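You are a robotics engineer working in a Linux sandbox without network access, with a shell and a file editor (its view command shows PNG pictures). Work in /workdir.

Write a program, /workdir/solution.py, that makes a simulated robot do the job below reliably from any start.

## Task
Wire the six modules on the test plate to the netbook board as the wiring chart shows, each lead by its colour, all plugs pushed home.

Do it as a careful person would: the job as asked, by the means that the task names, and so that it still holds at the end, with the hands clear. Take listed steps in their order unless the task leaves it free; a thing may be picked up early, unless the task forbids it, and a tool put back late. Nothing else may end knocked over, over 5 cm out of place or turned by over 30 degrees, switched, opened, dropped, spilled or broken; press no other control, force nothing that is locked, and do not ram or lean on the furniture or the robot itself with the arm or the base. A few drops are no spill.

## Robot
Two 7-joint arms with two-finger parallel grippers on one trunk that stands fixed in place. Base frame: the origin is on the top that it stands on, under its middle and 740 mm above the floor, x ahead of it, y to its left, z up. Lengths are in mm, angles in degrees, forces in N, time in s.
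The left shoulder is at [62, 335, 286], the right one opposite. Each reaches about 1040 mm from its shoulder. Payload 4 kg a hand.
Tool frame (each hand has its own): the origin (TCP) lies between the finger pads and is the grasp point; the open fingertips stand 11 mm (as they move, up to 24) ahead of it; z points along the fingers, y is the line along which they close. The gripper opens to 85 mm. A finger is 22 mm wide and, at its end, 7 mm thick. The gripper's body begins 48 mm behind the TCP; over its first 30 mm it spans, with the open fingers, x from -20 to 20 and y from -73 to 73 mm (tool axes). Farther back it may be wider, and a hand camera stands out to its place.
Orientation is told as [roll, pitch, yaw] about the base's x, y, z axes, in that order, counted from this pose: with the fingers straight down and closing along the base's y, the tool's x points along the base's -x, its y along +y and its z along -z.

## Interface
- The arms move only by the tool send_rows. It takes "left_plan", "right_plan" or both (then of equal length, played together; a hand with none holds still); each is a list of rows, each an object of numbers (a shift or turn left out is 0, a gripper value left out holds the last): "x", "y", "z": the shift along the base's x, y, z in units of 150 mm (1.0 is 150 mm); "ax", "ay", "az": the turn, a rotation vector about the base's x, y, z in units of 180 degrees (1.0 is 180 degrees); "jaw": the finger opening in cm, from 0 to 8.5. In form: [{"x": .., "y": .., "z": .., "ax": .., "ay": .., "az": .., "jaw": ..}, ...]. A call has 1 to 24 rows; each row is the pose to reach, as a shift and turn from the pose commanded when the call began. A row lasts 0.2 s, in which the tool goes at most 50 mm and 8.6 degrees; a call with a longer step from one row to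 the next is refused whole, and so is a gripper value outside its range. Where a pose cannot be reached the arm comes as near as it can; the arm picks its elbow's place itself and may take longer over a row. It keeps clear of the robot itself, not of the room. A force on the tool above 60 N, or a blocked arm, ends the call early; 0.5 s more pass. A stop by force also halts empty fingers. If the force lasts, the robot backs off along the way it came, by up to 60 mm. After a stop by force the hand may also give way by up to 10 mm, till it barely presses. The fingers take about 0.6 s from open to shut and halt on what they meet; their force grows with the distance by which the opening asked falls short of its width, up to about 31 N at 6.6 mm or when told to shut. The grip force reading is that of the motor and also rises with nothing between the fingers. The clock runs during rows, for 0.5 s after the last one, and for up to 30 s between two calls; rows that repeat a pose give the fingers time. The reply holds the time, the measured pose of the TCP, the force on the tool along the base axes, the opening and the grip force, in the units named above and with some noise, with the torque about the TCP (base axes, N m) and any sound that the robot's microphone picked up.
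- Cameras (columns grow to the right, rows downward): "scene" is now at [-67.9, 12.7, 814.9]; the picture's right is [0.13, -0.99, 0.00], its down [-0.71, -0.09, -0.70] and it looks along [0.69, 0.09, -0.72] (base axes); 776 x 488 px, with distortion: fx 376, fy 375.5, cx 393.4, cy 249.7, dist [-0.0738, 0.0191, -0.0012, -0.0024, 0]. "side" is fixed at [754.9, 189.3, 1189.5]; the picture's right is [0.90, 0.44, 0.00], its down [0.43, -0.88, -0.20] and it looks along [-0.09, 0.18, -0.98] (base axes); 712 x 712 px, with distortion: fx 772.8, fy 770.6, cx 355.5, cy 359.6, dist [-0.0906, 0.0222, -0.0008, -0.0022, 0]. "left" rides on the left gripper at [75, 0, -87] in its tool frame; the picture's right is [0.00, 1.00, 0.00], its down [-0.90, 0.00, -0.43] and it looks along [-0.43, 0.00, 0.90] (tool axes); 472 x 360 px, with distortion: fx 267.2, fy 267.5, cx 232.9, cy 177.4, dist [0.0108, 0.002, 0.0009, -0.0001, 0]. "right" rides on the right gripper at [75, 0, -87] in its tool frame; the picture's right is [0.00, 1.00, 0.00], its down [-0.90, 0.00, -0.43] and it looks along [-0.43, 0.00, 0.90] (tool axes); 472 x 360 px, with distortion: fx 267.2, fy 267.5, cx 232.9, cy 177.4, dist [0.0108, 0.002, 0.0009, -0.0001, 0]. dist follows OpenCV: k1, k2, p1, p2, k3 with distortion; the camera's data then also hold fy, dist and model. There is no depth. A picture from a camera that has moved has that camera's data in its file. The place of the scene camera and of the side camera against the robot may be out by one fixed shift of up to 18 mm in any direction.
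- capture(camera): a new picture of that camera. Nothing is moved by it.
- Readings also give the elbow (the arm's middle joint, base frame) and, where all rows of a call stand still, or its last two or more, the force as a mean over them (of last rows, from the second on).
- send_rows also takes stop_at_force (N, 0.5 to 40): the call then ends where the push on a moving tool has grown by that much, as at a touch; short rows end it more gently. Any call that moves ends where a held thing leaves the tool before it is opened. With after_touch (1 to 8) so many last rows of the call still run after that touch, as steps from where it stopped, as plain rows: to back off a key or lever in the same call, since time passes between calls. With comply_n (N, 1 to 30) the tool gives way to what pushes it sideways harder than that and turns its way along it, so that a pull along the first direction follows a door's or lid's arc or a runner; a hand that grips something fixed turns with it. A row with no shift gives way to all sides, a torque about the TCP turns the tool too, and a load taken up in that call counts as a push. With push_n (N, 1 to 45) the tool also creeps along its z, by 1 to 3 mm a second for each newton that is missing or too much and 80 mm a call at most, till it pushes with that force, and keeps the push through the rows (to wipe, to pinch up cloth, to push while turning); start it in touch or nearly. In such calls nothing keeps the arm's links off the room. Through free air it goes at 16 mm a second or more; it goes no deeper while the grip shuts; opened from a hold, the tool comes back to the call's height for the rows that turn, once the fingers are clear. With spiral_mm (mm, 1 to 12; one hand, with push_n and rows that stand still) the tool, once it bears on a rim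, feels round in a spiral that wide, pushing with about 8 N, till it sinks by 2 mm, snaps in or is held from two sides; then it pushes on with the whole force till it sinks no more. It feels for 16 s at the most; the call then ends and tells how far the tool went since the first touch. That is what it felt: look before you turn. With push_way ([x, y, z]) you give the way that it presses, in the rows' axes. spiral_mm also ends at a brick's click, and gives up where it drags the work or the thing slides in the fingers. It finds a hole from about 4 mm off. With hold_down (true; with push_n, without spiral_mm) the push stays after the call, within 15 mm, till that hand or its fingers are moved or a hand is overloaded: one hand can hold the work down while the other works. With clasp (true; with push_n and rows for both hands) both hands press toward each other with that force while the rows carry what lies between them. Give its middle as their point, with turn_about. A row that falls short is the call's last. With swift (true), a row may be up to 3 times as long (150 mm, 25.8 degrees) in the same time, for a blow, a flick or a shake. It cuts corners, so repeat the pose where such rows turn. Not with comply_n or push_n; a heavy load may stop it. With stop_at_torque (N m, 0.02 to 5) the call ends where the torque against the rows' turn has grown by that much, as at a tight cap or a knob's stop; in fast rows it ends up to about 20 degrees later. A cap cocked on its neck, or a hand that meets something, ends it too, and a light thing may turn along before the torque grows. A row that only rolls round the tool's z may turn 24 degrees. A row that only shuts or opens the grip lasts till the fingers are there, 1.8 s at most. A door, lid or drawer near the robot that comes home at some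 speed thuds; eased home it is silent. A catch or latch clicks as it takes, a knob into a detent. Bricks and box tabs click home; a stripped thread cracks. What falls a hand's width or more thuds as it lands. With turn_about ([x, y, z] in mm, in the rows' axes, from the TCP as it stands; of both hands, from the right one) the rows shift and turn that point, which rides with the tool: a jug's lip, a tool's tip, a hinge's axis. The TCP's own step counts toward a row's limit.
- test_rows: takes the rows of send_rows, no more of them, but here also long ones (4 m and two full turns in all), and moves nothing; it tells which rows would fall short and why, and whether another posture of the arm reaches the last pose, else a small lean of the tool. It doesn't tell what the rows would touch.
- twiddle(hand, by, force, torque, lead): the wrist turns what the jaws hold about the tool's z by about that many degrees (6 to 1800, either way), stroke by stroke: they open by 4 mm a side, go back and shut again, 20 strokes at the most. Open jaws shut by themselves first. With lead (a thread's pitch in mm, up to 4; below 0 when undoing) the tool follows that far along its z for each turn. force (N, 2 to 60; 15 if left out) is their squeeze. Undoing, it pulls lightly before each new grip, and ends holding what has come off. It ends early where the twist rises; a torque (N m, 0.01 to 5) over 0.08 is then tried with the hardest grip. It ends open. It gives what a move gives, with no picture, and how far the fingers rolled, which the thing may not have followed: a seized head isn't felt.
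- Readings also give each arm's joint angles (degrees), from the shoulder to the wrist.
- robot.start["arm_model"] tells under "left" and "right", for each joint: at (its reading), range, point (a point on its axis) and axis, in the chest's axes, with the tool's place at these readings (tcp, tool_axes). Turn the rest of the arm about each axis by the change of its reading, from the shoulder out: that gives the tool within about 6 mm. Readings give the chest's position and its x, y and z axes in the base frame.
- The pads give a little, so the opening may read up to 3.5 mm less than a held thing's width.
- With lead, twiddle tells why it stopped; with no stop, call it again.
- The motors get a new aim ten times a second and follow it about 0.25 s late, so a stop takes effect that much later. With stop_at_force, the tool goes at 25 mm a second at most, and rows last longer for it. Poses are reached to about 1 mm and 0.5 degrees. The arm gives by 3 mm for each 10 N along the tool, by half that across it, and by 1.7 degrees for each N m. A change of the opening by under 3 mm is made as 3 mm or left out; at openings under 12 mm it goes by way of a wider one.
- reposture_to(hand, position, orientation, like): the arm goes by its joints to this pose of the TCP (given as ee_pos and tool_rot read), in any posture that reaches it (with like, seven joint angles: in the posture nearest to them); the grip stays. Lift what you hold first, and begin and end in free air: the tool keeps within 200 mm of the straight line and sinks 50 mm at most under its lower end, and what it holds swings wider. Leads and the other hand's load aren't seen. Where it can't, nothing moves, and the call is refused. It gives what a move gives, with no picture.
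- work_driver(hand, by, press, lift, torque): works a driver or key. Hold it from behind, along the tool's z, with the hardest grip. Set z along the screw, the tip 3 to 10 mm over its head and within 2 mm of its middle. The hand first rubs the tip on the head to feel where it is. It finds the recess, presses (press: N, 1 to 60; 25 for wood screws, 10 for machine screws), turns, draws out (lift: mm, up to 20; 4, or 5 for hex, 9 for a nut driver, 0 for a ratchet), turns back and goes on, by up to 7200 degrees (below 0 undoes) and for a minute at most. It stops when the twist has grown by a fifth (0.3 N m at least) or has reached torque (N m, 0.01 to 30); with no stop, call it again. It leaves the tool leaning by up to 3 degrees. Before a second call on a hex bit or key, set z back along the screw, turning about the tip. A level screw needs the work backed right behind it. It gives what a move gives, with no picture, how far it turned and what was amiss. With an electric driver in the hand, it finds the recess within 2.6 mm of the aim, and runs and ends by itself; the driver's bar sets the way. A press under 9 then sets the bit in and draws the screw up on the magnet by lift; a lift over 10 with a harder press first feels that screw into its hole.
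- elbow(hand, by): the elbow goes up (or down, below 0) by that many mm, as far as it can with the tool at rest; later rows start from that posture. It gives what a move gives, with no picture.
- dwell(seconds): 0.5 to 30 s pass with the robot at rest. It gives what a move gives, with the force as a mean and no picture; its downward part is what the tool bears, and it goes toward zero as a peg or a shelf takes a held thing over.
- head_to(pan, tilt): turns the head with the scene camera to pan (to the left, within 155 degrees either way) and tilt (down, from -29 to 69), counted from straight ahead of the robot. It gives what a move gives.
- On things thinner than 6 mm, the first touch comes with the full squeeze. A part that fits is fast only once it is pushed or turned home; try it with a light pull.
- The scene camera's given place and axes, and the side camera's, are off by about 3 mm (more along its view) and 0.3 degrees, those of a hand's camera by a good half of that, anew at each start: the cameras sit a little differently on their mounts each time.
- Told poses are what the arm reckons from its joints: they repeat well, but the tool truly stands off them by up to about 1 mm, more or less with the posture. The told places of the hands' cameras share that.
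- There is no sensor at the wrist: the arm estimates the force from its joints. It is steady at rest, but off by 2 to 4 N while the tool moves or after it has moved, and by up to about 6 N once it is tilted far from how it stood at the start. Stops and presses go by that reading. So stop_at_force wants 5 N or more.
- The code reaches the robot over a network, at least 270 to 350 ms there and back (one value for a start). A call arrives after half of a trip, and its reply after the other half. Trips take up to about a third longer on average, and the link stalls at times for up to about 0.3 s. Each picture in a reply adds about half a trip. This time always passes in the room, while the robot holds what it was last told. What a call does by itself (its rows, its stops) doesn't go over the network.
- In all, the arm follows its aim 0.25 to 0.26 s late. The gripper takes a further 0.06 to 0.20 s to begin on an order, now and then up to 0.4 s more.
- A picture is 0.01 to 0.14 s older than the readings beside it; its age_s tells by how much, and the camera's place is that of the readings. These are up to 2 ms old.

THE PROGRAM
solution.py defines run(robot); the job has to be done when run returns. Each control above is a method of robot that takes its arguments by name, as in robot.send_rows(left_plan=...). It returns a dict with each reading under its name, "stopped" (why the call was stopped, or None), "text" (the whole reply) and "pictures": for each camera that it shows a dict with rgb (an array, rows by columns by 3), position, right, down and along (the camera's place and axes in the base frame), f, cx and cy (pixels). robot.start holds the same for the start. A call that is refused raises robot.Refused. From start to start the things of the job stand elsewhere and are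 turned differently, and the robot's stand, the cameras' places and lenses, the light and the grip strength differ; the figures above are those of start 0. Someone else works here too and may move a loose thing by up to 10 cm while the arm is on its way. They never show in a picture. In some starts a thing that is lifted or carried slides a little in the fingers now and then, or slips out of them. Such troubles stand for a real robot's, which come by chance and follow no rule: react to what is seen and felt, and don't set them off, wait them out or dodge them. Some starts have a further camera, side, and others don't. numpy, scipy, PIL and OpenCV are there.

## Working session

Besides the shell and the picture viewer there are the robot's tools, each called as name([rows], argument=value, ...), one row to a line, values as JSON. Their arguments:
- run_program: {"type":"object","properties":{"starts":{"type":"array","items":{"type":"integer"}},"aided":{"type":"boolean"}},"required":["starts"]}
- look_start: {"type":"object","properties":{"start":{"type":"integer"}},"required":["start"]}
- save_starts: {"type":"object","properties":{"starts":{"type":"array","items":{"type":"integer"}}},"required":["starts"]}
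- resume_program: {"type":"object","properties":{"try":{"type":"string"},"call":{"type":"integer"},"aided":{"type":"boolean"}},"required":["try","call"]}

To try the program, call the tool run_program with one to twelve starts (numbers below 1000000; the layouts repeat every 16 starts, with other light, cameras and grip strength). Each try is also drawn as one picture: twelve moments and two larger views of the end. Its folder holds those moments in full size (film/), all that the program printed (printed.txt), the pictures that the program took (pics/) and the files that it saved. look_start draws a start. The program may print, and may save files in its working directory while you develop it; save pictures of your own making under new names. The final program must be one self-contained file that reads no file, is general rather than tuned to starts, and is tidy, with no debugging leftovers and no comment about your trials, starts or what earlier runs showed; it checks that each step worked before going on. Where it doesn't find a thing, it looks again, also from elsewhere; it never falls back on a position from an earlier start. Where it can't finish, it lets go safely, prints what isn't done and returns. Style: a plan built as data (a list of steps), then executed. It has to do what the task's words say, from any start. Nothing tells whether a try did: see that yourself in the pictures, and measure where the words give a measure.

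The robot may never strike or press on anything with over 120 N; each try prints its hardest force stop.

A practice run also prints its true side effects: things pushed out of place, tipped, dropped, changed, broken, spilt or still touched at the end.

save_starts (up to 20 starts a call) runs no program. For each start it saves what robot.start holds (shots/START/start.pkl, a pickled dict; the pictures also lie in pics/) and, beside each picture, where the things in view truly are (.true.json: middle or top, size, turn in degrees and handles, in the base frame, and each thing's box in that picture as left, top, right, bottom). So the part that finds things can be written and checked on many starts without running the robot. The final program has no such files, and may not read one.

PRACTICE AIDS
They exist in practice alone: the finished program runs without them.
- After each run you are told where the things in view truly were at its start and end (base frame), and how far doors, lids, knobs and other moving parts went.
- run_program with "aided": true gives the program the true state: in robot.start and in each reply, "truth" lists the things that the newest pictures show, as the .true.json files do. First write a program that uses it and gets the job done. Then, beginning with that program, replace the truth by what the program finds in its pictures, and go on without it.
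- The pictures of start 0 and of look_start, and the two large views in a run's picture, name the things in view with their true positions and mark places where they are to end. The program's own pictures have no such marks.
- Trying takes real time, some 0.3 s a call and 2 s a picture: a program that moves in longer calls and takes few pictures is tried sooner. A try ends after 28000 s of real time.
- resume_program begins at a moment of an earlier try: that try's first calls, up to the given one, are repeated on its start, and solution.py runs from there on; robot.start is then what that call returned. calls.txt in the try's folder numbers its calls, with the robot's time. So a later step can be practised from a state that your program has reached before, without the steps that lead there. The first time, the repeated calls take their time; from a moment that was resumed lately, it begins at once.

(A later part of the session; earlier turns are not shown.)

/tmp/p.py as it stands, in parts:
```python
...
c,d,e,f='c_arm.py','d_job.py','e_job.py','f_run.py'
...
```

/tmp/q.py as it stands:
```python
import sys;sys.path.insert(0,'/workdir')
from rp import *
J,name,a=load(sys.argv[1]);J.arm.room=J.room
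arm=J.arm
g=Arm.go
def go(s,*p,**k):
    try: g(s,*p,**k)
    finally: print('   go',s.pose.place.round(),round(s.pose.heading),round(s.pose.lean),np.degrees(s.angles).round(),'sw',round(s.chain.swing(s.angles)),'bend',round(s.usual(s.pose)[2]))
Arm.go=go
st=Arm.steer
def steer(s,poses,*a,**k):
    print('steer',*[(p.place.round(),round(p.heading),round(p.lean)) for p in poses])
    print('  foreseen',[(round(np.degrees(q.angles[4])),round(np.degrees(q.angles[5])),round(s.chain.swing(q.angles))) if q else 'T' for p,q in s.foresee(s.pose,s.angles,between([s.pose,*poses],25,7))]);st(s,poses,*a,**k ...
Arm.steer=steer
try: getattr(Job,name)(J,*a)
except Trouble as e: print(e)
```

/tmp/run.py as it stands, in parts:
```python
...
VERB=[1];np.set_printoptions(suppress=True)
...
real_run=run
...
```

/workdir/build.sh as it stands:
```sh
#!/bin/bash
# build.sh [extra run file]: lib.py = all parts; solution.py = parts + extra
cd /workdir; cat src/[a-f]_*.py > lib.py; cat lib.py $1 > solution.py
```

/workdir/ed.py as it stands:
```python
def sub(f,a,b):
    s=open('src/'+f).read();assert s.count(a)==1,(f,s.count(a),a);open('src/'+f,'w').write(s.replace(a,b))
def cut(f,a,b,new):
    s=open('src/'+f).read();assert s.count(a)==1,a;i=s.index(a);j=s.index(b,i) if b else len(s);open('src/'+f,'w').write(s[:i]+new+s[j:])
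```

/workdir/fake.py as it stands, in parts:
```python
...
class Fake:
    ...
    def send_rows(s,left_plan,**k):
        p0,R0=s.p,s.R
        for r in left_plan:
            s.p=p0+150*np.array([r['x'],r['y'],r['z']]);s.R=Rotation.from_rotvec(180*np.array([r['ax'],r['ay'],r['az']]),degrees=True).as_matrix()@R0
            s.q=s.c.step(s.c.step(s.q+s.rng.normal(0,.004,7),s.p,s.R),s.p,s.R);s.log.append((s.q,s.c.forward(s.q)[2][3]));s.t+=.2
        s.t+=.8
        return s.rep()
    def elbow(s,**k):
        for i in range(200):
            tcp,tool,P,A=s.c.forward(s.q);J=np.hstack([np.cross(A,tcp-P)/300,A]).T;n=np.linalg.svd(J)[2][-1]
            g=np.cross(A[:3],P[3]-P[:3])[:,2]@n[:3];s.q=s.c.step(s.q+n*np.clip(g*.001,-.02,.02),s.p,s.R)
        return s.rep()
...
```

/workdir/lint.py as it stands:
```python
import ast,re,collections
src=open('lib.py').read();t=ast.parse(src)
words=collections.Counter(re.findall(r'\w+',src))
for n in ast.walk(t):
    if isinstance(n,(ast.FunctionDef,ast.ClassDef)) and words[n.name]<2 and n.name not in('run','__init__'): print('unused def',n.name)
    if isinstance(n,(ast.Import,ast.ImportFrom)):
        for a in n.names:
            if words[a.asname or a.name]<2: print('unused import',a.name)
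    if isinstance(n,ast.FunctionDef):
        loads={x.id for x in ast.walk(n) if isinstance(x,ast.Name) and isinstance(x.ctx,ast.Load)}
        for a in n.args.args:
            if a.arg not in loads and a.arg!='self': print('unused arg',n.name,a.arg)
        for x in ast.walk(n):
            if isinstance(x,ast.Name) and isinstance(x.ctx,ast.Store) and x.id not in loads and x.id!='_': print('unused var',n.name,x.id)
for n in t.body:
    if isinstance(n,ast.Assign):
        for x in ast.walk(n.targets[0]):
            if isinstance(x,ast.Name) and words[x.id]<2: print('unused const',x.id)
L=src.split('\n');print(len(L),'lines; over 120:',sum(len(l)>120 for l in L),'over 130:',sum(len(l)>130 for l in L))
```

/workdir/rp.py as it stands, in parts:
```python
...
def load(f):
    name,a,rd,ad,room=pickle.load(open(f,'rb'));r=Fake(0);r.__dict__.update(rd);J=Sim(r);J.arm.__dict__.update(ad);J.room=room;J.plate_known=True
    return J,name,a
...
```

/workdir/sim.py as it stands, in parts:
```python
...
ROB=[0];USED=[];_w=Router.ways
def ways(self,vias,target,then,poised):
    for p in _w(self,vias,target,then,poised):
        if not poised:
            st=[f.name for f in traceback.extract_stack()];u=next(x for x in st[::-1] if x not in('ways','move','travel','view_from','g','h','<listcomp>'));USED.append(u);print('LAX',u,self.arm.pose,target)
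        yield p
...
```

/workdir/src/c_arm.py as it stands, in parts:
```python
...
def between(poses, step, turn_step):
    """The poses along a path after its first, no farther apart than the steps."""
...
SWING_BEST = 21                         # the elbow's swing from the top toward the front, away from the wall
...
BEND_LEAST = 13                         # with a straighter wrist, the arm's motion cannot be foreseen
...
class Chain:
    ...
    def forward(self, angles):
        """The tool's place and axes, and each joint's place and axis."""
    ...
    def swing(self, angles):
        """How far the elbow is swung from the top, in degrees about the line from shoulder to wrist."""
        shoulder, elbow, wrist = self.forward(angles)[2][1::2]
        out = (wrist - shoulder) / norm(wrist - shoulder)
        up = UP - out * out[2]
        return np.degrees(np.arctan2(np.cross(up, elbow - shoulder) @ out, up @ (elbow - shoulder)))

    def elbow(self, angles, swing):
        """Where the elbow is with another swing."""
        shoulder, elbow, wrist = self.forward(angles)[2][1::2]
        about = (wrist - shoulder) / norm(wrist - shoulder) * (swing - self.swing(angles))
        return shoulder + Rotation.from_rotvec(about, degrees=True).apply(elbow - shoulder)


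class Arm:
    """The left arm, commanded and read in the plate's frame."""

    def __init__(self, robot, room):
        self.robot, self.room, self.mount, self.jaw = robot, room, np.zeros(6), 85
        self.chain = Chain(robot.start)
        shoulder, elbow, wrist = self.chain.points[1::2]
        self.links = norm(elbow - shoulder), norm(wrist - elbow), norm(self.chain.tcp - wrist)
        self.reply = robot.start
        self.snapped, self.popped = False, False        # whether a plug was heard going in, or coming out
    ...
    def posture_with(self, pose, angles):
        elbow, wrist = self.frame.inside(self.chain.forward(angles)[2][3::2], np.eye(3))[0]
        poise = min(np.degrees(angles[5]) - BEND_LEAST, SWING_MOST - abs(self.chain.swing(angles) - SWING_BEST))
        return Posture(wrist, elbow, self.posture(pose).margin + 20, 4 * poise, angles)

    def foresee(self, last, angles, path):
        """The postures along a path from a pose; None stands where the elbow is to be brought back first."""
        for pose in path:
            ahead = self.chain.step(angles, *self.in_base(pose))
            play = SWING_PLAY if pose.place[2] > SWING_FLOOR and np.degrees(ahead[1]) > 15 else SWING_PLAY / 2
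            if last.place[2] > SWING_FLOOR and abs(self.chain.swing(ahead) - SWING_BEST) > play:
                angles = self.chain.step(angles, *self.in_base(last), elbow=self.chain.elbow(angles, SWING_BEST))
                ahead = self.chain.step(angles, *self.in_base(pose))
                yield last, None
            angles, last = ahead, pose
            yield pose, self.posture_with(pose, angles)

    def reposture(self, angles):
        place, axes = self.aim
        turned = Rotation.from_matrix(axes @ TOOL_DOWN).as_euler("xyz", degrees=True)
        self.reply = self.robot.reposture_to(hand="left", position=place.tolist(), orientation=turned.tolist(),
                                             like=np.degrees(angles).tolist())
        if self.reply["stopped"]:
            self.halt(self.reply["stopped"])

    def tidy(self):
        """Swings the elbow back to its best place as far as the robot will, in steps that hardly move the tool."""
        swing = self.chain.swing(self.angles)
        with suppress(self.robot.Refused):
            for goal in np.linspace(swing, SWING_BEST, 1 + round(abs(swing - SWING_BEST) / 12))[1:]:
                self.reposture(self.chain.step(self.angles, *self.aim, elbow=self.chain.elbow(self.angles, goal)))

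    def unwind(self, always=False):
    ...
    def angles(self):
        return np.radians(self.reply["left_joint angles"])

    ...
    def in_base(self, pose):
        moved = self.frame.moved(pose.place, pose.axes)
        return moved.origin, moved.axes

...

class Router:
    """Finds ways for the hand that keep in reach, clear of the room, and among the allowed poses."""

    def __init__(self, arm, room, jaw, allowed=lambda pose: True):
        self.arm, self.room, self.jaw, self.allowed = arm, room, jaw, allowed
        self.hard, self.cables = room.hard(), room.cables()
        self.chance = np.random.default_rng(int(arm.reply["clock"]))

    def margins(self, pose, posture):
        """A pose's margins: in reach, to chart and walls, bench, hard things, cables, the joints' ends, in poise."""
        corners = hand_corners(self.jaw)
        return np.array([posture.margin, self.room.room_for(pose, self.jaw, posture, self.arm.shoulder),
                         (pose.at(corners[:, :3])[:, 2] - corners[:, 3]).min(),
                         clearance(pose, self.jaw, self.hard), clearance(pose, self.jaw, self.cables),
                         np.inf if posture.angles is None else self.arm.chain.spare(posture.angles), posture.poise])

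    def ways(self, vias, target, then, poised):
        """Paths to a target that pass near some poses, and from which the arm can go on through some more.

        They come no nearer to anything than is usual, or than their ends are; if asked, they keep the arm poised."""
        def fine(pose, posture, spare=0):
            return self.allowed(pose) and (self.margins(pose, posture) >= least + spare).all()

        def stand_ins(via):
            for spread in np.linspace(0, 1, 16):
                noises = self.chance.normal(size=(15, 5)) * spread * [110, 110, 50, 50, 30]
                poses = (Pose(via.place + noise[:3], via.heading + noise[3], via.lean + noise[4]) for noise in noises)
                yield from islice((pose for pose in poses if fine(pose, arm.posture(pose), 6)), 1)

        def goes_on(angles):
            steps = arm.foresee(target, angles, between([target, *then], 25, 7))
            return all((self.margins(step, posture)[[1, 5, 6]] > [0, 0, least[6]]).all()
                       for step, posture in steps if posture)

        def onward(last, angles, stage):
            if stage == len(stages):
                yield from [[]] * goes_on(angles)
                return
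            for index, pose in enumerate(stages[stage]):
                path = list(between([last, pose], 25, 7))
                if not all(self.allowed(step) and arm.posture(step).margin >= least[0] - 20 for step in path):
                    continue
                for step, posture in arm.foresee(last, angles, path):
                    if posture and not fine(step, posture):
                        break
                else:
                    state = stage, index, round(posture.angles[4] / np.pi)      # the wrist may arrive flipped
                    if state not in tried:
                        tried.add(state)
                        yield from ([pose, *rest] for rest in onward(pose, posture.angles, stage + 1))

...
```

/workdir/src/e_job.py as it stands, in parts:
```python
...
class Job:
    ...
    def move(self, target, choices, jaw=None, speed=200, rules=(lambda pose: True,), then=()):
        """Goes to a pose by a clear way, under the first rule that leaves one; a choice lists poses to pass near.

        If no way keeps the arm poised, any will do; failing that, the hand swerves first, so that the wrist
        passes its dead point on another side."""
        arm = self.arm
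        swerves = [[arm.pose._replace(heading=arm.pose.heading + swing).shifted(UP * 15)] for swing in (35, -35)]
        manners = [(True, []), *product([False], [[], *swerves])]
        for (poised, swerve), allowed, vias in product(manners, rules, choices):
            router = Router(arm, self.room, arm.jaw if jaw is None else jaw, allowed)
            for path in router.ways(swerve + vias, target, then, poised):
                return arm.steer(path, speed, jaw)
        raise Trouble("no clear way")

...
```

```bash
cd /workdir && pkill -f sim.py; cat /tmp/sa.txt /tmp/sb.txt | cut -c1-160; cat ed.py rp.py; python3 lint.py; python3 - <<'E'
import pickle,numpy as np
s=pickle.load(open('shots/0/start.pkl','rb'));print(s['arm_model']['left']['range'])
E
```

```text
7 ok 487s cpu 237 ['bwogry'] q6min -23 q5max 150 sw -5..63 lax ['grasp', 'grasp'] 
12 ok 489s cpu 252 ['bwogry'] q6min 12 q5max 150 sw -5..47 lax [] 
10 ok 549s cpu 215 ['bwogry', 'green:the hand has'] q6min -34 q5max 152 sw -7..49 lax ['grasp'] 
9 ok 507s cpu 223 ['bwogry'] q6min 12 q5max 146 sw -17..47 lax [] 
11 ok 499s cpu 246 ['bwogry'] q6min -30 q5max 155 sw -9..53 lax ['grasp', 'bring_over'] 
14 FAIL Trouble('the arm fell short') halt:740 < go:732 < go:8 < steer:660 chart [-103.  205.   -2.] == orangeLAX bring_over Pose(place=array([ 165.56452699, -1
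def sub(f,a,b):
    s=open('src/'+f).read();assert s.count(a)==1,(f,s.count(a),a);open('src/'+f,'w').write(s.replace(a,b))
def cut(f,a,b,new):
    s=open('src/'+f).read();assert s.count(a)==1,a;i=s.index(a);j=s.index(b,i) if b else len(s);open('src/'+f,'w').write(s[:i]+new+s[j:])
from sim import *
import glob
def load(f):
    name,a,rd,ad,room=pickle.load(open(f,'rb'));r=Fake(0);r.__dict__.update(rd);J=Sim(r);J.arm.__dict__.update(ad);J.room=room;J.plate_known=True
    return J,name,a
if __name__=='__main__':
  for f in sys.argv[1:] or sorted(glob.glob('/tmp/nw_*')):
    J,name,a=load(f);t=time.time();q0=np.degrees(J.arm.angles).round();T=J.robot.t
    try: getattr(Job,name)(J,*a);res='ok'
    except Trouble as e: res=str(e)
    print(f,res,round(time.time()-t),'s',round(J.robot.t-T),q0,np.degrees(J.arm.angles).round())
1784 lines; over 120: 1 over 130: 0
[[-175.0, 175.0], [-126.0, 126.0], [-175.0, 175.0], [2.0, 145.0], [-175.0, 175.0], [-117.0, 117.0], [-175.0, 175.0]]
```

```bash
cd /workdir && python3 - <<'E'
from ed import *
sub('c_arm.py','''        return shoulder + Rotation.from_rotvec(about, degrees=True).apply(elbow - shoulder)

''','''        return shoulder + Rotation.from_rotvec(about, degrees=True).apply(elbow - shoulder)

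    def swung(self, angles, swing):
        """The angles that give the same pose with another swing of the elbow."""
        return self.step(angles, *self.forward(angles)[:2], elbow=self.elbow(angles, swing))


def alike(angles, others):
    """Whether the wrist is rolled much the same way at two sets of joint angles, and has not flipped."""
    return abs(angles[4] - others[4]) < np.radians(70)

''')
sub('c_arm.py','''                angles = self.chain.step(angles, *self.in_base(last), elbow=self.chain.elbow(angles, SWING_BEST))
                ahead = self.chain.step(angles, *self.in_base(pose))
                yield last, None
''','''                tidied = self.chain.swung(angles, SWING_BEST)
                bends = np.degrees([angles[5], tidied[5]]) * np.sign(angles[5])
                if alike(angles, tidied) and bends.min() > BEND_LEAST / 2:
                    ahead = self.chain.step(tidied, *self.in_base(pose))
                    yield last, None
''')
sub('c_arm.py','''                self.reposture(self.chain.step(self.angles, *self.aim, elbow=self.chain.elbow(self.angles, goal)))
''','''                self.reposture(self.chain.swung(self.angles, goal))
''')
sub('c_arm.py','''class Router:
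''','''POISED, SURE, RISKY = range(3)     # a way keeps off the wrist's dead point, passes it on a sure side, or anyhow


class Router:
''')
sub('c_arm.py','''    def ways(self, vias, target, then, poised):
        """Paths to a target that pass near some poses, and from which the arm can go on through some more.

        They come no nearer to anything than is usual, or than their ends are; if asked, they keep the arm poised."""
''','''    def ways(self, vias, target, then, manner):
        """Paths to a target that pass near some poses, and from which the arm can go on through some more.

        They come no nearer to anything than is usual, or than their ends are."""
''')
cut('c_arm.py','''        def onward(last, angles, stage):''',None,'''        def arrival(last, angles, path):
            """The joint angles at the end of a leg, if it is fine."""
            straightest = np.inf
            for step, posture in arm.foresee(last, angles, path):
                if posture:
                    if not fine(step, posture):
                        return None
                    straightest = min(straightest, abs(np.degrees(posture.angles[5])))
            for nudge in (5, -5) if manner == SURE and straightest < BEND_LEAST else ():
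                *_, (_, nudged) = arm.foresee(last, arm.chain.swung(angles, arm.chain.swing(angles) + nudge), path)
                if not alike(nudged.angles, posture.angles):
                    return None
            return posture.angles

        def onward(last, angles, stage):
            if stage == len(stages):
                yield from [[]] * goes_on(angles)
                return
            for index, pose in enumerate(stages[stage]):
                path = list(between([last, pose], 25, 7))
                if all(self.allowed(step) and arm.posture(step).margin >= least[0] - 20 for step in path):
                    ahead = arrival(last, angles, path)
                    if ahead is not None and (state := (stage, index, round(ahead[4] / np.pi))) not in tried:
                        tried.add(state)
                        yield from ([pose, *rest] for rest in onward(pose, ahead, stage + 1))

        arm, tried = self.arm, set()
        ends = np.min([self.margins(arm.pose, arm.posture_with(arm.pose, arm.angles)),
                       *(self.margins(pose, arm.posture(pose)) for pose in (arm.pose, target))], 0)
        usual = [0, 12, 20, 8, 8, 2, 0 if manner == POISED else -np.inf]
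        least = np.minimum(ends - [1, 4, 0.5, 1, 15, 0.3, 12], usual)
        stages = [list(stand_ins(via)) for via in vias] + [[target] * int(arm.posture(target).margin > 0)]
        return onward(arm.pose, arm.angles, 0)
''')
sub('e_job.py','''        If no way keeps the arm poised, any will do; failing that, the hand swerves first, so that the wrist
        passes its dead point on another side."""''','''        Where the wrist has to pass its dead point, the hand may swerve first, so that it does so on another side."""''')
sub('e_job.py','''        manners = [(True, []), *product([False], [[], *swerves])]
        for (poised, swerve), allowed, vias in product(manners, rules, choices):''','''        manners = [(POISED, []), *product((SURE, RISKY), [[], *swerves])]
        for (manner, swerve), allowed, vias in product(manners, rules, choices):''')
sub('e_job.py','router.ways(swerve + vias, target, then, poised)','router.ways(swerve + vias, target, then, manner)')
s=open('sim.py').read()
s=s.replace("def ways(self,vias,target,then,poised):\n    for p in _w(self,vias,target,then,poised):\n        if not poised:","def ways(self,vias,target,then,poised):\n    for p in _w(self,vias,target,then,poised):\n        if poised!=POISED:").replace("USED.append(u);","USED.append(u+'!'*(poised==RISKY));")
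open('sim.py','w').write(s)
s=open('fake.py').read()
s=s.replace("""            s.p=p0+150""","""            pl,Rl=s.p,s.R
            s.p=p0+150""").replace("s.q=s.c.step(s.c.step(s.q+s.rng.normal(0,.004,7),s.p,s.R),s.p,s.R)","Rm=Rotation.from_rotvec(Rotation.from_matrix(s.R@Rl.T).as_rotvec()/2).as_matrix()@Rl;s.q=s.c.step(s.c.step(s.q+s.rng.normal(0,.004,7),(s.p+pl)/2,Rm),s.p,s.R)")
open('fake.py','w').write(s)
E
./build.sh /dev/null; python3 lint.py; awk 'length>120' solution.py; grep -n "ways\|poised" dev.py; OMP_NUM_THREADS=1 python3 /tmp/q.py /tmp/nw_bring_over_1_14_240.pkl 2>&1 | cut -c1-700
```

```text
1807 lines; over 120: 1 over 130: 0
# margin: by how many mm a pose is in reach; poise: how far the wrist is from its dead point and the elbow from straying.
   go [ 166. -130.   75.] 147 -52 [  16.   61.   35.   88. -145.   20.  117.] sw 29 bend 16
LAX bring_over Pose(place=array([ 165.56452699, -129.65486237,   74.6439937 ]), heading=np.float64(147.27242398572827), lean=np.float64(-52.0)) Pose(place=array([ 32.        , -37.8560063 , 138.25949919]), heading=270, lean=38)
steer (array([ 167., -101.,  187.]), 133, -53) (array([ 95.,  -2., 166.]), 261, -2) (array([ 59., -15., 166.]), 270, 38) (array([ 32., -38., 138.]), 270, 38)
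  foreseen [(-140, 21, 26), (-134, 22, 23), (-127, 22, 19), (-119, 22, 16), (-109, 23, 13), (-105, 14, 12), (-84, 5, 8), (-69, 16, 27), (-62, 24, 39), 'T', (-24, 23, 28), (-24, 31, 34), (-24, 39, 38), (-25, 47, 42), (-25, 54, 44), (-26, 61, 46), 'T', (0, 65, 22), (-2, 70, 23), (-5, 76, 23), (-7, 80, 23), (-9, 83, 23), (-12, 85, 23), (-14, 86, 23), (-16, 86, 23), (-19, 84, 23), (-21, 82, 22), (-25, 77, 20), (-29, 71, 17), (-34, 66, 14), (-40, 61, 11), (-46, 57, 7), (-54, 53, 4), (-55, 50, 3), (-57, 47, 3)]
   go [150. -77. 182.] 164 -41 [ 28.  55.  60.  82. -58.  31.  14.] sw 46 bend 20
      dev 5.0 at z 181.0
      dev 6.0 at z 181.0
   go [ 32. -38. 138.] 270 38 [ -8.  44.  24.  91. -69.  57. -66.] sw 16 bend 59
   go [ 32. -38.  87.] 270 38 [ -9.  49.  22.  92. -74.  53. -59.] sw 16 bend 57
```

```bash
cd /workdir && python3 - <<'E'
from ed import *
sub('c_arm.py','# margin: by how many mm a pose is in reach; poise: how far the wrist is from its dead point and the elbow from straying.','# margin: by how many mm a pose is in reach; poise: how far the wrist is off its dead point and the elbow off straying.')
E
./build.sh /dev/null; python3 lint.py
rm -f /tmp/nw_*.pkl
OMP_NUM_THREADS=1 nohup python3 sim.py 1 14 13 15 5 6 4 11 9 > /tmp/sa.txt 2>&1 &
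OMP_NUM_THREADS=1 nohup python3 sim.py 1 8 0 1 2 3 7 10 12 > /tmp/sb.txt 2>&1 &
sleep 560; cat /tmp/sa.txt /tmp/sb.txt | cut -c1-250
```

```text
1807 lines; over 120: 0 over 130: 0
14 ok 479s cpu 234 ['bwogry'] q6min -26 q5max 144 sw -5..48 lax ['grasp', 'grasp'] 
13 ok 497s cpu 203 ['bwogry'] q6min 7 q5max 153 sw -5..53 lax ['bring_over'] 
8 ok 501s cpu 296 ['bwogry'] q6min -29 q5max 152 sw -5..48 lax ['grasp'] 
0 ok 466s cpu 210 ['bwogry'] q6min -29 q5max 144 sw -5..60 lax ['grasp'] 
```

```bash
cd /workdir && cat src/b_see.py
```

```text
# ---------------------------------------------------------------- seeing

class View:
    """A white-balanced picture with its camera's pose in a given frame."""

    def __init__(self, picture, frame, mount=np.zeros(6), on_hand=True):
        self.picture, self.on_hand = picture, on_hand
        rgb = picture["rgb"].astype(np.float32) + 2
        burnt = np.clip((rgb - 247) / 7, 0, 1)
        lit = rgb[burnt.max(-1) == 0][::5]
        lit = lit[lit.sum(1) >= np.median(lit.sum(1))]
        rgb /= np.median(lit / lit.mean(1, keepdims=True), 0)
        rgb += burnt * (rgb.max(-1, keepdims=True) - rgb)
        rgb[..., 0] += 0.3 * burnt[..., 0] * (rgb[..., 0] - rgb[..., 2])       # burnt-out orange would pass for yellow
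        self.rgb = rgb
        self.focal = np.array([picture["f"], picture.get("fy", picture["f"])])
        self.centre = np.array([picture["cx"], picture["cy"]])
        self.dist = np.array(picture.get("dist", np.zeros(5)), float)
        self.settle(frame, mount)

    def settle(self, frame, mount):
        """Sets the camera's pose; mount is its shift and turn against the told pose."""
        told = np.array([self.picture[key] for key in ("right", "down", "along")], float).T
        told = Rotation.from_matrix(told).as_matrix()
        self.place, self.axes = frame.inside(
            self.picture["position"] + told @ mount[:3],
            told @ Rotation.from_rotvec(mount[3:], degrees=True).as_matrix())

    def rays(self, points):
        local = (np.asarray(points, float) - self.place) @ self.axes
        return local[..., :2] / np.maximum(local[..., 2:], 1)

    def project(self, points):
        x, y = np.moveaxis(np.clip(self.rays(points), -1.5, 1.5), -1, 0)
        k1, k2, p1, p2, k3 = self.dist
        r2 = x * x + y * y
        radial = 1 + r2 * (k1 + r2 * (k2 + r2 * k3))
        bent = [x * radial + 2 * p1 * x * y + p2 * (r2 + 2 * x * x),
                y * radial + 2 * p2 * x * y + p1 * (r2 + 2 * y * y)]
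        return np.stack(bent, -1) * self.focal + self.centre

    def shows(self, points):
        """Which points lie in the picture and clear of the open fingers."""
        pixels, rays = self.project(points), self.rays(points)
        shown = ((pixels > 2) & (pixels < np.array(self.rgb.shape[1::-1]) - 3)).all(-1)
        if self.on_hand:
            shown &= (rays[..., 1] < 0.12) | ((abs(rays[..., 0]) < 0.3) & (rays[..., 1] < 0.6))
        return shown

    def sample(self, points):
        pixels = self.project(points).astype(np.float32)
        return cv2.remap(self.rgb, pixels[..., 0], pixels[..., 1], cv2.INTER_LINEAR,
                         borderMode=cv2.BORDER_REPLICATE)


def level_grid(middle, half, step, height):
    """Points of a level patch; rows run along y and columns along x."""
    xs, ys = (m + np.arange(-round(h / step), round(h / step) + 1) * step
              for m, h in zip(middle, np.broadcast_to(half, 2)))
    x, y = np.meshgrid(xs, ys)
    return np.stack([x, y, np.full(x.shape, float(height))], -1)


def hue_share(rgb, colour):
    """How far each pixel is of a lead's hue, from 0 to 1."""
    hue, saturation, _ = np.moveaxis(cv2.cvtColor(np.maximum(rgb, 1), cv2.COLOR_RGB2HSV), -1, 0)
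    tolerance, full = (22, 0.45) if colour in ("green", "blue") else (12, 0.6)
    near = np.clip((tolerance - abs(wrap(hue - HUES[colour]))) / 4 + 0.5, 0, 1)
    return (near * np.clip((saturation - 0.08) / (full - 0.08), 0, 1)).astype(np.float32)


def greyness(rgb):
    return np.clip((rgb.min(-1) / np.maximum(rgb.max(-1), 1) - 0.8) / 0.1, 0, 1)


def colour_share(rgb, colour, faintest=0.14):
    """How much of each pixel of a patch at 1 mm a pixel is a lead; white is what outshines the grey round it."""
    light = cv2.GaussianBlur(rgb.mean(-1), (0, 0), 0.7)
    levels = np.clip(light, 20, 255).astype(np.uint8)
    brightest = cv2.dilate(cv2.medianBlur(levels, 49), np.ones((49, 49)))
    ground = cv2.medianBlur(np.where(levels < 0.55 * brightest, brightest, levels), 49)
    if colour == "white":
        strength, least = cv2.dilate(np.maximum(light / ground - 1.02, 0) * greyness(rgb), disc(3)), faintest
    else:
        strength, least = np.ptp(rgb, axis=-1) / ground * np.minimum(3 * hue_share(rgb, colour), 1), 0.35
    strongest = cv2.dilate(cv2.blur(strength, (3, 3)), np.ones((17, 17)))
    return np.minimum(strength / np.maximum(0.85 * strongest, least), 1).astype(np.float32)


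def find_board(view, middle, half):
    """The plate's frame in the view's, roughly, from the green board and the copper block on it."""
    def outline(heading):
        x, y, _ = np.moveaxis(abs(level_grid((0, 0), 136, 4, 0) @ turn("z", heading)), -1, 0)
        inner = (x < 48) & (y < 83)
        border = (x < 75) & (y < 110) & ~inner
        return (inner / inner.sum() - border / border.sum()).astype(np.float32)

    grid = level_grid(middle, half, 4, 14)
    rgb, shown = view.sample(grid), view.shows(grid)
    green = hue_share(rgb, "green") * shown * (rgb.mean(-1) < 0.75 * np.median(rgb.mean(-1)[shown]))
    scores = ((cv2.filter2D(green.astype(np.float32), -1, outline(heading)), heading) for heading in range(0, 180, 3))
    score, heading = max(scores, key=lambda pair: pair[0].max())
    if score.max() < 0.2:
        raise Trouble("the board is not seen")
    place = grid.reshape(-1, 3)[score.argmax()] * [1, 1, 0]
    copper = [hue_share(view.sample(level_grid(place + 30 * way(heading + side), 12, 2, 20)), "orange").mean()
              for side in (90, -90)]
    return place, turn("z", heading + (180 if copper[1] > copper[0] else 0))


def find_rim(view, name, place, slack):
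    """Where the bright rim of a socket's mouth is on the level of place, or None."""
    step, kind = 0.25, SOCKETS[name].kind
    x, y, _ = np.moveaxis(level_grid((0, 0), 9, step, 0), -1, 0)
    if kind == "flat":
        off = np.maximum(abs(x) - 6.9, abs(y) - 3.1)
    else:
        off = np.hypot(x, y) - (3.6 if kind == "barrel" else 2.6)
    grid = level_grid(place, 9 + slack, step, place[2])
    if not view.shows(grid[::8, ::8]).all():
        return None
    match = cv2.matchTemplate(view.sample(grid).mean(-1), np.exp(-off ** 2 / 0.7).astype(np.float32),
                              cv2.TM_CCOEFF_NORMED)
    _, best, _, (col, row) = cv2.minMaxLoc(match)
    if best < 0.55 or min(col, row) == 0 or max(col, row) == len(match) - 1:
        return None
    peak = [index + 0.5 * (a - c) / (a - 2 * b + c) - len(match) // 2
            for index, (a, b, c) in ((col, match[row, col - 1:col + 2]), (row, match[row - 1:row + 2, col]))]
    return place + np.append(peak, 0) * step


def is_bare(view, name):
    """Whether a socket shows the dark top behind its mouth, which a plug would hide; None if the view cannot tell."""
    x, y, z = view.place - mouth(name)
    strip = level_grid(mouth(name)[:2] - 7 * np.array([x / 2 / np.hypot(x, y), np.sign(y)]), (3, 1.5), 0.5, SOCKET_TOP)
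    if abs(y) < 0.25 * z or np.hypot(x, y) > 0.9 * z or not view.shows(strip).all():
        return None
    top, plate = view.sample(strip), np.median(view.sample(level_grid((0, 0), (150, 100), 5, PLATE_TOP)).mean(-1))
    return np.median(top.mean(-1)) < 0.72 * plate and np.median(np.ptp(top, axis=-1) / (top.mean(-1) + 15)) < 0.14


def register(views, frame):
    """Fits the plate's frame and the hand camera's mount to the sockets seen in the views."""
    def unpack(x):
        return frame.moved(x[:3], Rotation.from_rotvec(x[3:6], degrees=True).as_matrix()), x[6:]

    def misfit(x):
        for view in views:
            view.settle(*unpack(x))
        errors = [view.project(mouth(name)) - pixel for view, name, pixel in seen]
        return np.concatenate(errors + [x[3:5] * 3, x[6:9] * 0.1, x[9:]])

    x = np.zeros(12)
    for slack in (9, 4, 2):
        seen = [(view, name, view.project(rim)) for view in views for name in SOCKETS
                for rim in [find_rim(view, name, mouth(name), slack)] if rim is not None]
        if len(seen) < 4 * len(views):
            raise Trouble("the sockets are not seen")
        x = least_squares(misfit, x, loss="cauchy", f_scale=slack / 4).x
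        error = np.median(abs(misfit(x)[:2 * len(seen)]))
    if error > 0.6:
        raise Trouble("the sockets do not fit the plate")
    return unpack(x)


def chart_points(chart, across, up):
    """Points on the chart, which is given by the middle of its lower edge and its heading."""
    x, y, heading = chart
    slope = way(heading + 90) * np.cos(np.radians(CHART_LEAN)) + UP * np.sin(np.radians(CHART_LEAN))
    return np.array([x, y, 0]) + np.multiply.outer(across, way(heading)) + np.multiply.outer(up, slope)


def read_chart(view):
    """Where the chart stands and the wiring that it shows: {colour: (module, board socket)}."""
    drawn = np.array([socket[:2] for socket in SOCKETS.values()]) * CHART_SCALE + [0, CHART_MIDDLE]

    def around(radius):
        ring = np.array([way(angle)[:2] for angle in range(0, 360, 10)])
        return drawn[:, None] + radius * ring / abs(ring).max(1, keepdims=True)

    def darkness(chart, blur):
        inner, outer = (chart_points(chart, *np.moveaxis(around(r), -1, 0)) for r in (10, 17 + 4 * blur))
        inner, outer = (view.project(points).astype(np.float32) for points in (inner, outer))
        inner, outer = (cv2.remap(light[blur], p[..., 0], p[..., 1], cv2.INTER_LINEAR,
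                                  borderMode=cv2.BORDER_REPLICATE).mean(1) for p in (inner, outer))
        return (outer - inner) / (outer + inner)

    light = {blur: cv2.GaussianBlur(view.rgb.max(-1), (0, 0), blur) for blur in (1, 4)}
    guesses = product(range(-180, 181, 12), range(150, 381, 12), range(-24, 25, 8))
    chart = np.array(max(guesses, key=lambda guess: darkness(guess, 4).mean()), float)
    for blur, step in ((4, 5), (4, 3), (1, 2), (1, 1), (1, 0.5)):
        guesses = chart + np.array(list(product(range(-2, 3), repeat=3))) * [step, step, step / 2]
        chart = max(guesses, key=lambda guess: darkness(guess, blur).mean())
    if np.sort(darkness(chart, 1))[1] < 0.25:
        raise Trouble("the chart is not seen")

    rings = np.stack([view.sample(chart_points(chart, *np.moveaxis(around(r), -1, 0))) for r in (17, 20)])
    paper = np.median(rings.max(-1), axis=(0, 2))[:, None]
    shares = {colour: np.min([hue_share(ring, colour) for ring in rings], 0) for colour in HUES}
    shares["green"] *= (rings.max(-1) < 0.9 * paper).all(0)
    shares["white"] = np.min(np.clip(rings.min(-1) / paper - 0.9, 0, 0.2) * 5 * greyness(rings), 0)
    score = {(name, colour): np.sort(share[index])[-2:].mean()
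             for colour, share in shares.items() for index, name in enumerate(SOCKETS)}
    modules, board = (max(permutations(group), key=lambda order: sum(map(score.get, zip(order, COLOURS))))
                      for group in (MODULES, BOARD))
    if any(SOCKETS[a].kind != SOCKETS[b].kind for a, b in zip(modules, board)):
        raise Trouble("the chart is not legible")
    return chart, dict(zip(COLOURS, zip(modules, board)))


def disc(diameter):
    return cv2.getStructuringElement(cv2.MORPH_ELLIPSE, (diameter, diameter))


def anywhere(points):
    return np.ones(points.shape[:-1], bool)


def spot_plugs(views, colour, kind, middle, half, heights, allowed):
    """The plugs of a colour that the views agree on, roughly, the clearest first."""
    def mean_share(place, heading, along, across):
        points = place + np.array([(x, y, 0) for x in along for y in across]) @ turn("z", heading).T
        cells = (points - grid[0, 0]).astype(np.float32)[None]
        return cv2.remap(share, cells[..., 0], cells[..., 1], cv2.INTER_LINEAR).mean()

    found = []
    for height in heights:
        grid = level_grid(middle, half, 1, height)
        shown = np.array([view.shows(grid) for view in views])
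        shares = np.array([colour_share(view.sample(grid), colour) for view in views])
        share = (np.where(shown, shares, 1).min(0) * shown.any(0) * allowed(grid)).astype(np.float32)
        thick = cv2.morphologyEx((share > 0.5).astype(np.uint8), cv2.MORPH_CLOSE, disc(3 if colour == "white" else 5))
        count, labels, stats, _ = cv2.connectedComponentsWithStats(cv2.morphologyEx(thick, cv2.MORPH_OPEN, disc(9)))
        for label in range(1, count):
            if not 110 < stats[label, cv2.CC_STAT_AREA] < 900:
                continue
            points = grid[labels == label]
            place = points.mean(0)
            spread, axes = np.linalg.eigh(np.cov(points[:, :2].T))
            width, length = np.sqrt(12 * spread)
            cable = {heading: max(mean_share(place, heading, range(-28, -15), [y]) for y in range(-4, 5))
                     - mean_share(place, heading, range(24, 31), range(-2, 3))
                     for heading in (bearing(axes[:, 1]), bearing(-axes[:, 1]))}
            heading = max(cable, key=cable.get)
            on_edge = kind == "flat" and width < 13.5
            wanted = SHAPES[kind].thick if on_edge else SHAPES[kind].wide
            score = cable[heading] - abs(length - BODY - 2) / 20 - abs(width - wanted - 1) / 10
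            if score > 0.1:
                found.append((score, Plug(place, heading, 0, 90 * on_edge)))
    plugs = []
    for _, plug in sorted(found, key=lambda pair: -pair[0]):
        if all(norm((plug.middle - other.middle)[:2]) > 20 for other in plugs):
            plugs.append(plug)
    return plugs


def plug_parts(kind, roll):
    """The corners of a plug's body, upper face, strain relief and tip, in the plug's own axes."""
    wide, thick, tip, bevel = SHAPES[kind]
    section = [(a * (wide / 2 - bevel * k), b * (thick / 2 - bevel * (1 - k)))
               for a, b, k in product((-1, 1), (-1, 1), (0, 1))]
    body = np.array([(end * BODY / 2, y, z) for end in (-1, 1) for y, z in section])
    face = body[np.argsort(body @ turn("x", 90 * round(roll / 90))[2])[-4:]]
    rim = np.array([way(angle)[:2] for angle in range(0, 360, 45)])
    relief = [(x, *(radius * point)) for x, radius in ((-BODY / 2, 3.2), (-BODY / 2 - RELIEF, 2.2)) for point in rim]
    metal = rim * (2.3 if kind == "barrel" else 1.6)
    if kind == "flat":
        metal = list(product((-6, 6), (-2.2, 2.2)))
    return body, face, np.array(relief), np.array([(BODY / 2 + x, *point) for x in (0, tip) for point in metal])


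def outside_of(corners, pixels):
    """How far pixels lie outside the convex outline of some corners; negative inside."""
    hull = corners[cv2.convexHull(corners.astype(np.float32), returnPoints=False)[:, 0]]
    normals = (np.roll(hull, -1, 0) - hull) @ np.array([[0, -1], [1, 0]])
    normals /= np.maximum(norm(normals), 1e-6)[:, None]
    return (pixels @ normals.T - (hull * normals).sum(1)).max(1)


def fit_plug(views, colour, kind, guess, firmness=(0, 0.02, 0.02)):
    """Fits a shaded model of a plug to the views; firmness holds its height, pitch and roll to the guess.

    Returns the plug and the share of the pictures' contrast that the model leaves unexplained."""
    parts = plug_parts(kind, guess.roll)

    def distances(view, x, pixels):
        plug = Plug(x[:3], *x[3:])
        corners = view.project(plug.middle + np.vstack(parts) @ plug.axes.T)
        return [outside_of(part, pixels) for part in np.split(corners, np.cumsum([len(p) for p in parts[:-1]]))]

    def evidence(view, x, band):
        reach = int(30 * view.focal[0] / norm(view.place - x[:3]))
        cols, rows = (np.arange(max(int(m) - reach, 0), min(int(m) + reach, size))
                      for m, size in zip(view.project(x[:3]), view.rgb.shape[1::-1]))
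        if min(len(cols), len(rows)) < reach:
            raise Trouble("the plug is at the edge of the picture")
        rgb = view.rgb[np.ix_(rows, cols)]
        pixels = np.stack(np.meshgrid(cols, rows), -1).reshape(-1, 2)
        light = rgb.mean(-1, keepdims=True)
        strange = light[..., 0] < 0.35 * np.median(light)
        if colour != "white":
            strange &= hue_share(rgb, colour) < 0.5
        for other in set(HUES) - {colour}:
            strange |= cv2.dilate(hue_share(rgb, other), np.ones((3, 3))) > 0.4
        usable = (distances(view, x, pixels)[0] < band) & ~strange.ravel()
        if usable.sum() < 100:
            raise Trouble("the plug is hidden")
        values = (rgb - 0.7 * light * (colour != "white")).reshape(-1, 3)[usable]
        return pixels[usable], values / values.std(0).max()

    def misfit(x):
        errors = []
        for view, (pixels, values) in zip(views, shown):
            offs = distances(view, x, pixels)
            body, face, relief, tip = (0.5 - 0.5 * np.tanh(off / soft) for off in offs)
            layers = [np.exp(-np.maximum(offs[0], 0) / 4), relief, tip, np.ones(len(pixels))]
            layers = np.array([body, face] + [layer * (1 - body) for layer in layers]).T
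            shades = np.linalg.solve(layers.T @ layers + 1e-3 * np.eye(6), layers.T @ values)
            errors.append((layers @ shades - values).ravel())
        return np.concatenate(errors + [(x - start)[[2, 4, 5]] * firmness * 10])

    x = start = np.array([*guess.middle, guess.heading, guess.pitch, guess.roll], float)
    for band, soft in ((8, 2.5), (6, 1.5), (5, 1.2)):
        shown = [evidence(view, x, band) for view in views]
        for _ in range(6):
            errors = misfit(x)
            slopes = np.array([misfit(x + 0.2 * unit) - errors for unit in np.eye(6)]).T / 0.2
            weights = 1 / (1 + (errors / 0.6) ** 2)
            weights[-3:] = 1
            normal = slopes.T @ (slopes * weights[:, None]) + 0.02 * np.eye(6)
            x = x - np.clip(1.3 * np.linalg.solve(normal, slopes.T @ (errors * weights)), -3, 3)
    return Plug(x[:3], *x[3:]), (misfit(x)[:-3] ** 2).sum() / sum(v.var(0).sum() * len(v) for _, v in shown)


def is_plug(view, colour, kind, guess):
    """Whether what a view shows at a place is shaped like a plug."""
    with suppress(Trouble):
        return fit_plug([view], colour, kind, guess, (0.3, 0.05, 0.05))[1] < MISFIT_MOST
    return False
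```

```bash
cd /workdir && cat dev.py e4.py; cat smoke.py | head -30
```

```text
# ---------------- dev hooks
import pickle
VERB=[1];np.set_printoptions(suppress=True)
_go=Arm.go
def go(self,*a,**k):
    try: _go(self,*a,**k)
    finally:
        r=self.reply;p=self.actual;el=self.frame.inside(r['left_elbow'],np.eye(3))[0]
        ex=[l for l in r['text'].split('\n') if not l.startswith(('left_','right_','clock','chest','head ','left joints','right joints'))]
        odd=[l for l in ex if l.strip() and 'snap' not in l]
        (VERB[0] or odd) and print(f"t={r['clock']} {p.place.round(1)} h{p.heading:.0f} l{p.lean:.0f} e{(p.place-self.pose.place).round(1)} f{self.force.round(0)} g{self.gap} q567{np.round(r['left_joint angles'][4:]).astype(int)} sw{self.chain.swing(self.angles):.0f}",r['stopped'] or '',*ex)
Arm.go=go
def note(self,tag,col,grip,cam='left'):
    print('   at',tag,self.arm.reply['clock'],'gap',self.arm.gap)
    if 'truth' not in self.robot.start: return
    try: d=self.robot.capture(camera=cam)
    except self.robot.Refused: return
    place,axes=self.arm.frame.inside(*self.arm.told())
    for t in d.get('truth',[]):
        if t['name']==col+' plug':
            c=(self.arm.frame.inside(t['centre'],np.eye(3))[0]-place)@axes
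            e=(c-grip.middle)@turn('y',grip.slant)-UP*SHAPES[self.kind(col)].tip/2
            if norm(e)<30: print('   NOTE',tag,e.round(1),'tilt',t['tilt'],'yaw',round(t['yaw']-45))
Job.note=note
def setup(robot):
    J=Job(robot);J.find_plate();J.read_chart();print(J.room.chart,J.room.wiring);J.calibrate()
    print('FRAME',J.arm.frame.origin.round(2),Rotation.from_matrix(J.arm.frame.axes).as_euler('xyz',degrees=True).round(2),J.arm.mount.round(2))
    return J
_tidy=Arm.tidy
def tidy(self,**k):
    a=self.reply;_tidy(self,**k);b=self.reply
    if a is not b and VERB[0]: print('TIDY',a['clock'],b['clock'],np.round(a['left_joint angles']),np.round(b['left_joint angles']),np.round(self.told()[0]-self.aim[0],1))
Arm.tidy=tidy
def quick(robot):
    J=Job(robot);arm=J.arm;arm.use_frame(Frame((624.49,394.13,-.2),turn('z',45.06)));arm.mount=np.array([-0.63,0.21,0.72,-0.26,0.02,0])
    J.room.chart=np.array([-13,207,1.25]);J.room.wiring={'red': ('CHARGER', 'B'), 'orange': ('DRIVE', 'F'), 'yellow': ('FAN', 'A'), 'green': ('SPEAKER', 'E'), 'blue': ('TOUCHPAD', 'C'), 'white': ('CAMERA','D')}
    arm.go(arm.pose.shifted(UP * max(320 - arm.pose.place[2], 0)));arm.go(arm.unwound(Pose(np.array([-30, 20, 320]), 270, -10)));J.recentre()
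    return J
def truth(J,col,S,tag,cam='side'):
    d=J.robot.capture(camera=cam);o=[]
    for t in d.get('truth',[]):
        if t['name']==col+' plug':
            c=J.arm.frame.inside(t['centre'],np.eye(3))[0]
            o.append((c[2],f"{c.round()} r{norm((c-S)[:2]):.0f} b{bearing(c-S)%360:.0f} yaw{t['yaw']-45:.0f} tilt{t['tilt']}"))
    print(tag,d.get('taken'),min(o)[1] if o else None)
def resumed(robot,frame=((624.42,394.02,-.31),45.02),mount=(-0.22,0.02,0.99,-0.27,-0.07,0.02),chart=(-13,207,1.25)):
    if 'arm_model' not in robot.start: robot.start['arm_model']=MODEL;robot.start['chest position']=CHEST
    J=Job(robot);arm=J.arm;arm.use_frame(Frame(frame[0],turn('z',frame[1])));arm.mount=np.array(mount);arm.jaw=min(85,arm.gap) if robot.start['left_grasp_force']<10 else 0
    J.room.chart=np.array(chart);J.room.wiring={'red': ('CHARGER', 'B'), 'orange': ('DRIVE', 'F'), 'yellow': ('FAN', 'A'), 'green': ('SPEAKER', 'E'), 'blue': ('TOUCHPAD', 'C'), 'white': ('CAMERA','D')}
    return J
MODEL={'left': {'at': [-31.05, 22.71, 11.12, 82.15, -4.42, 75.54, -137.55], 'range': [[-175.0, 175.0], [-126.0, 126.0], [-175.0, 175.0], [2.0, 145.0], [-175.0, 175.0], [-117.0, 117.0], [-175.0, 175.0]], 'point': [[60.0, 330.0, -128.3], [57.2, 334.6, 0.0], [123.5, 382.0, 194.1], [197.3, 419.1, 387.7], [350.5, 550.5, 335.3], [426.3, 619.6, 308.8], [426.5, 619.5, 141.4]], 'axis': [[0.0, 0.0, -1.0], [-0.5158, 0.8567, 0.0], [0.3308, 0.1992, 0.9225], [-0.6586, 0.7488, 0.0745], [0.7147, 0.6534, -0.2493], [-0.6748, 0.738, -0.0002], [0.0004, 0.0001, -1.0]], 'slides': [False, False, False, False, False, False, False], 'tcp': [426.6, 619.5, -0.7], 'tool_axes': [[-1.0, 0.0003, -0.0004], [0.0003, 1.0, 0.0001], [0.0004, 0.0001, -1.0]]}, 'right': {'at': [-29.7, 26.95, -42.91, 91.34, 19.24, 69.3, 162.94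], 'range': [[-175.0, 175.0], [-126.0, 126.0], [-175.0, 175.0], [2.0, 145.0], [-175.0, 175.0], [-117.0, 117.0], [-175.0, 175.0]], 'point': [[60.0, -330.0, -128.3], [57.3, -334.7, 0.0], [137.0, -387.4, 187.6], [218.8, -428.7, 377.1], [404.3, -365.8, 305.5], [499.0, -336.7, 268.2], [499.1, -336.5, 100.7]], 'axis': [[0.0, 0.0, 1.0], [0.4954, 0.8686, 0.0], [-0.3936, 0.2245, -0.8914], [-0.1643, 0.9369, 0.3085], [-0.895, -0.2731, 0.3527], [-0.2918, 0.9565, 0.0003], [-0.0006, -0.0005, 1.0]], 'slides': [False, False, False, False, False, False, False], 'tcp': [499.1, -336.4, -41.3], 'tool_axes': [[-1.0, 0.0016, -0.0006], [0.0016, 1.0, 0.0005], [0.0006, 0.0005, -1.0]]}}
CHEST=[-0.4, 0.4, 285.9]
import sys,traceback
real_run=run
_execute=carry_out
def carry_out(job,step):
    print('==',step.words,job.arm.reply['clock']);ok=_execute(job,step);JOB[0]=job
    if step.action is Job.calibrate: J=job;print(J.room.chart);print('FRAME',J.arm.frame.origin.round(2),Rotation.from_matrix(J.arm.frame.axes).as_euler('xyz',degrees=True).round(2),J.arm.mount.round(2))
    return ok
JOB=[None];TROUBLES=[]
_recover=Job.recover
def recover(self):
    e=sys.exc_info()[1]
    if e: TROUBLES.append(f"{self.arm.reply['clock']:.0f}:{str(e)[:40]}");print('TROUBLE',self.arm.reply['clock'],' < '.join(x.name for x in traceback.extract_tb(e.__traceback__)[::-1][:6]),self.arm.pose.place.round(),round(self.arm.pose.heading),round(self.arm.pose.lean),'gap',self.arm.gap)
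    if e:
        a=self.arm;pickle.dump(dict(reply={k:v for k,v in a.reply.items() if k!='pictures'},aim=a.aim,pose=tuple(a.pose),frame=(a.frame.origin,a.frame.axes),jaw=a.jaw,mount=a.mount,room=self.room.__dict__,move=MOVE[:],model=self.robot.start['arm_model'],chest=self.robot.start['chest position']),open(f"trouble_{a.reply['clock']:.0f}.pkl",'wb'))
    _recover(self)
Job.recover=recover
MOVE=[];_move=Job.move
def move(self,target,choices,*a,**k):
    MOVE[:]=[tuple(target),[[tuple(p) for p in c] for c in choices]];_move(self,target,choices,*a,**k)
Job.move=move
def run(robot):
    out=sys.stdout;sys.stdout=open('log.txt','w',buffering=1)
    try: main(robot);res='END '+(str(len(JOB[0].room.seated)) if JOB[0] else '')+' '+' | '.join(TROUBLES)
    except Exception as e:
        traceback.print_exc(file=sys.stdout);res=repr(e)+' '+' < '.join(x.name for x in traceback.extract_tb(e.__traceback__)[::-1][:5])
    sys.stdout=out;print(res[:300])
# ---- prints
def _after(cls,name,f):
    g=getattr(cls,name)
    def h(self,*a,**k):
        r=g(self,*a,**k);f(self,r,*a);return r
    setattr(cls,name,h)
def _before(cls,name,f):
    g=getattr(cls,name)
    def h(self,*a,**k):
        f(self,*a);return g(self,*a,**k)
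    setattr(cls,name,h)
_fit=fit_plug
def fit_plug(views,colour,*a):
    p,m=_fit(views,colour,*a);print('   fit',len(views),colour,p.middle.round(1),np.round(p[1:],1),round(m,3));return p,m
_after(Job,'push',lambda s,r,grip,idle,*a:print('   push',round(r[0],1),(s.arm.force-idle).round(),s.arm.placed(grip.tip)[:2].round(1),r[1],s.arm.snapped))
_after(Job,'is_caught',lambda s,r,*a:s.arm.snapped or print('   caught?',r))
_before(Job,'grasp',lambda s,g:print('   grip at',g.pose.at(g.middle).round(),'h',round(g.pose.heading),'slant',g.slant,'jaw',round(g.jaw),'t',s.arm.reply['clock']))
_before(Job,'insert',lambda s,g,c,e:print('   insert',e,'t',s.arm.reply['clock'],'gap',s.arm.gap))
_before(Job,'lay_anew',lambda s,*a:print('   lay anew'))
_after(Planner,'aside',lambda s,r,*a:print('   aside',r[-1]))
_before(Job,'carry',lambda s,t,p:print('   carry to',p[0].place.round(),round(p[0].heading)))
_bare=is_bare
def is_bare(view,name):
    r=_bare(view,name)
    if r: print('   BARE',name)
    return r
def main(robot):
    VERB[0]=0;real_run(robot)
# runs solution.run against the fake robot; pictures come from the nearest recorded view of an earlier run
import fake,solution,glob,json,cv2,numpy as np,os,sys,tempfile
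RUN=os.path.abspath('runs/030_start105');P=[(json.load(open(f)),f[:-4]+'png') for f in sorted(glob.glob(RUN+'/pics/*_left.json'))]
class R(fake.Fake):
    n=0
    def capture(s,camera):
        s.n+=1
        if s.n>int(sys.argv[1]): raise KeyboardInterrupt
        c=s.p+s.R@solution.CAMERA_PLACE;a=s.R@solution.CAMERA_AXIS
        d,f=min(P,key=lambda x:np.linalg.norm(x[0]['position']-c)+200*np.linalg.norm(x[0]['along']-a)+200*np.linalg.norm(x[0]['right']-s.R[:,1]))
        return {'pictures':{'left':dict(d,rgb=cv2.imread(f)[...,::-1])}}
r=R(9);os.chdir(tempfile.mkdtemp());out=sys.stdout
try: solution.run(r)
except KeyboardInterrupt: pass
sys.stdout=out
if os.path.exists('log.txt'): print(open('log.txt').read()[-1500:])
print(os.listdir('.'))
```

```bash
cd /workdir && cat > e4.py <<'E'
_ways=Router.ways
def ways(self,vias,target,then,manner):
    for p in _ways(self,vias,target,then,manner):
        if manner!=POISED: print('   LAX',manner,self.arm.reply['clock'],np.degrees(self.arm.angles).round(),'to',target.place.round(),round(target.heading),round(target.lean))
        yield p
Router.ways=ways
def main(robot):
    VERB[0]=0;real_run(robot)
E
cat dev.py e4.py > /tmp/run.py; ./build.sh /tmp/run.py; OMP_NUM_THREADS=1 python3 smoke.py 17 | tail -12; rm -rf src_041; cp -r src src_041; cat /tmp/sa.txt /tmp/sb.txt | cut -c1-250
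```

```text
Trying to wire the blue lead: the plug is not in the fingers
TROUBLE 51.0 check_hold < close_on < grasp < h < first_end < wire [246. 163.  23.] 234 -58 gap 85
      dev 8.0 at z 260.0
      dev 6.0 at z 254.0
      dev 3.0 at z 257.0
      dev 2.0 at z 230.0
      dev 3.0 at z 230.0
      dev 5.0 at z 204.0
      dev 5.0 at z 204.0
   fit 1 blue [-87.8 -69.8  14. ] [-177.8    2.5   91.5] 0.452

['log.txt', 'trouble_51.pkl']
14 ok 479s cpu 234 ['bwogry'] q6min -26 q5max 144 sw -5..48 lax ['grasp', 'grasp'] 
13 ok 497s cpu 203 ['bwogry'] q6min 7 q5max 153 sw -5..53 lax ['bring_over'] 
15 ok 495s cpu 205 ['bwogry'] q6min 8 q5max 153 sw -5..50 lax [] 
8 ok 501s cpu 296 ['bwogry'] q6min -29 q5max 152 sw -5..48 lax ['grasp'] 
0 ok 466s cpu 210 ['bwogry'] q6min -29 q5max 144 sw -5..60 lax ['grasp'] 
1 FAIL Trouble('the arm fell short') halt:751 < go:743 < go:8 < steer:671 chart [-54. 250.   3.] == orange   insert Entry(socket='DRIVE', heading=270) t 194.8 gap 85
```

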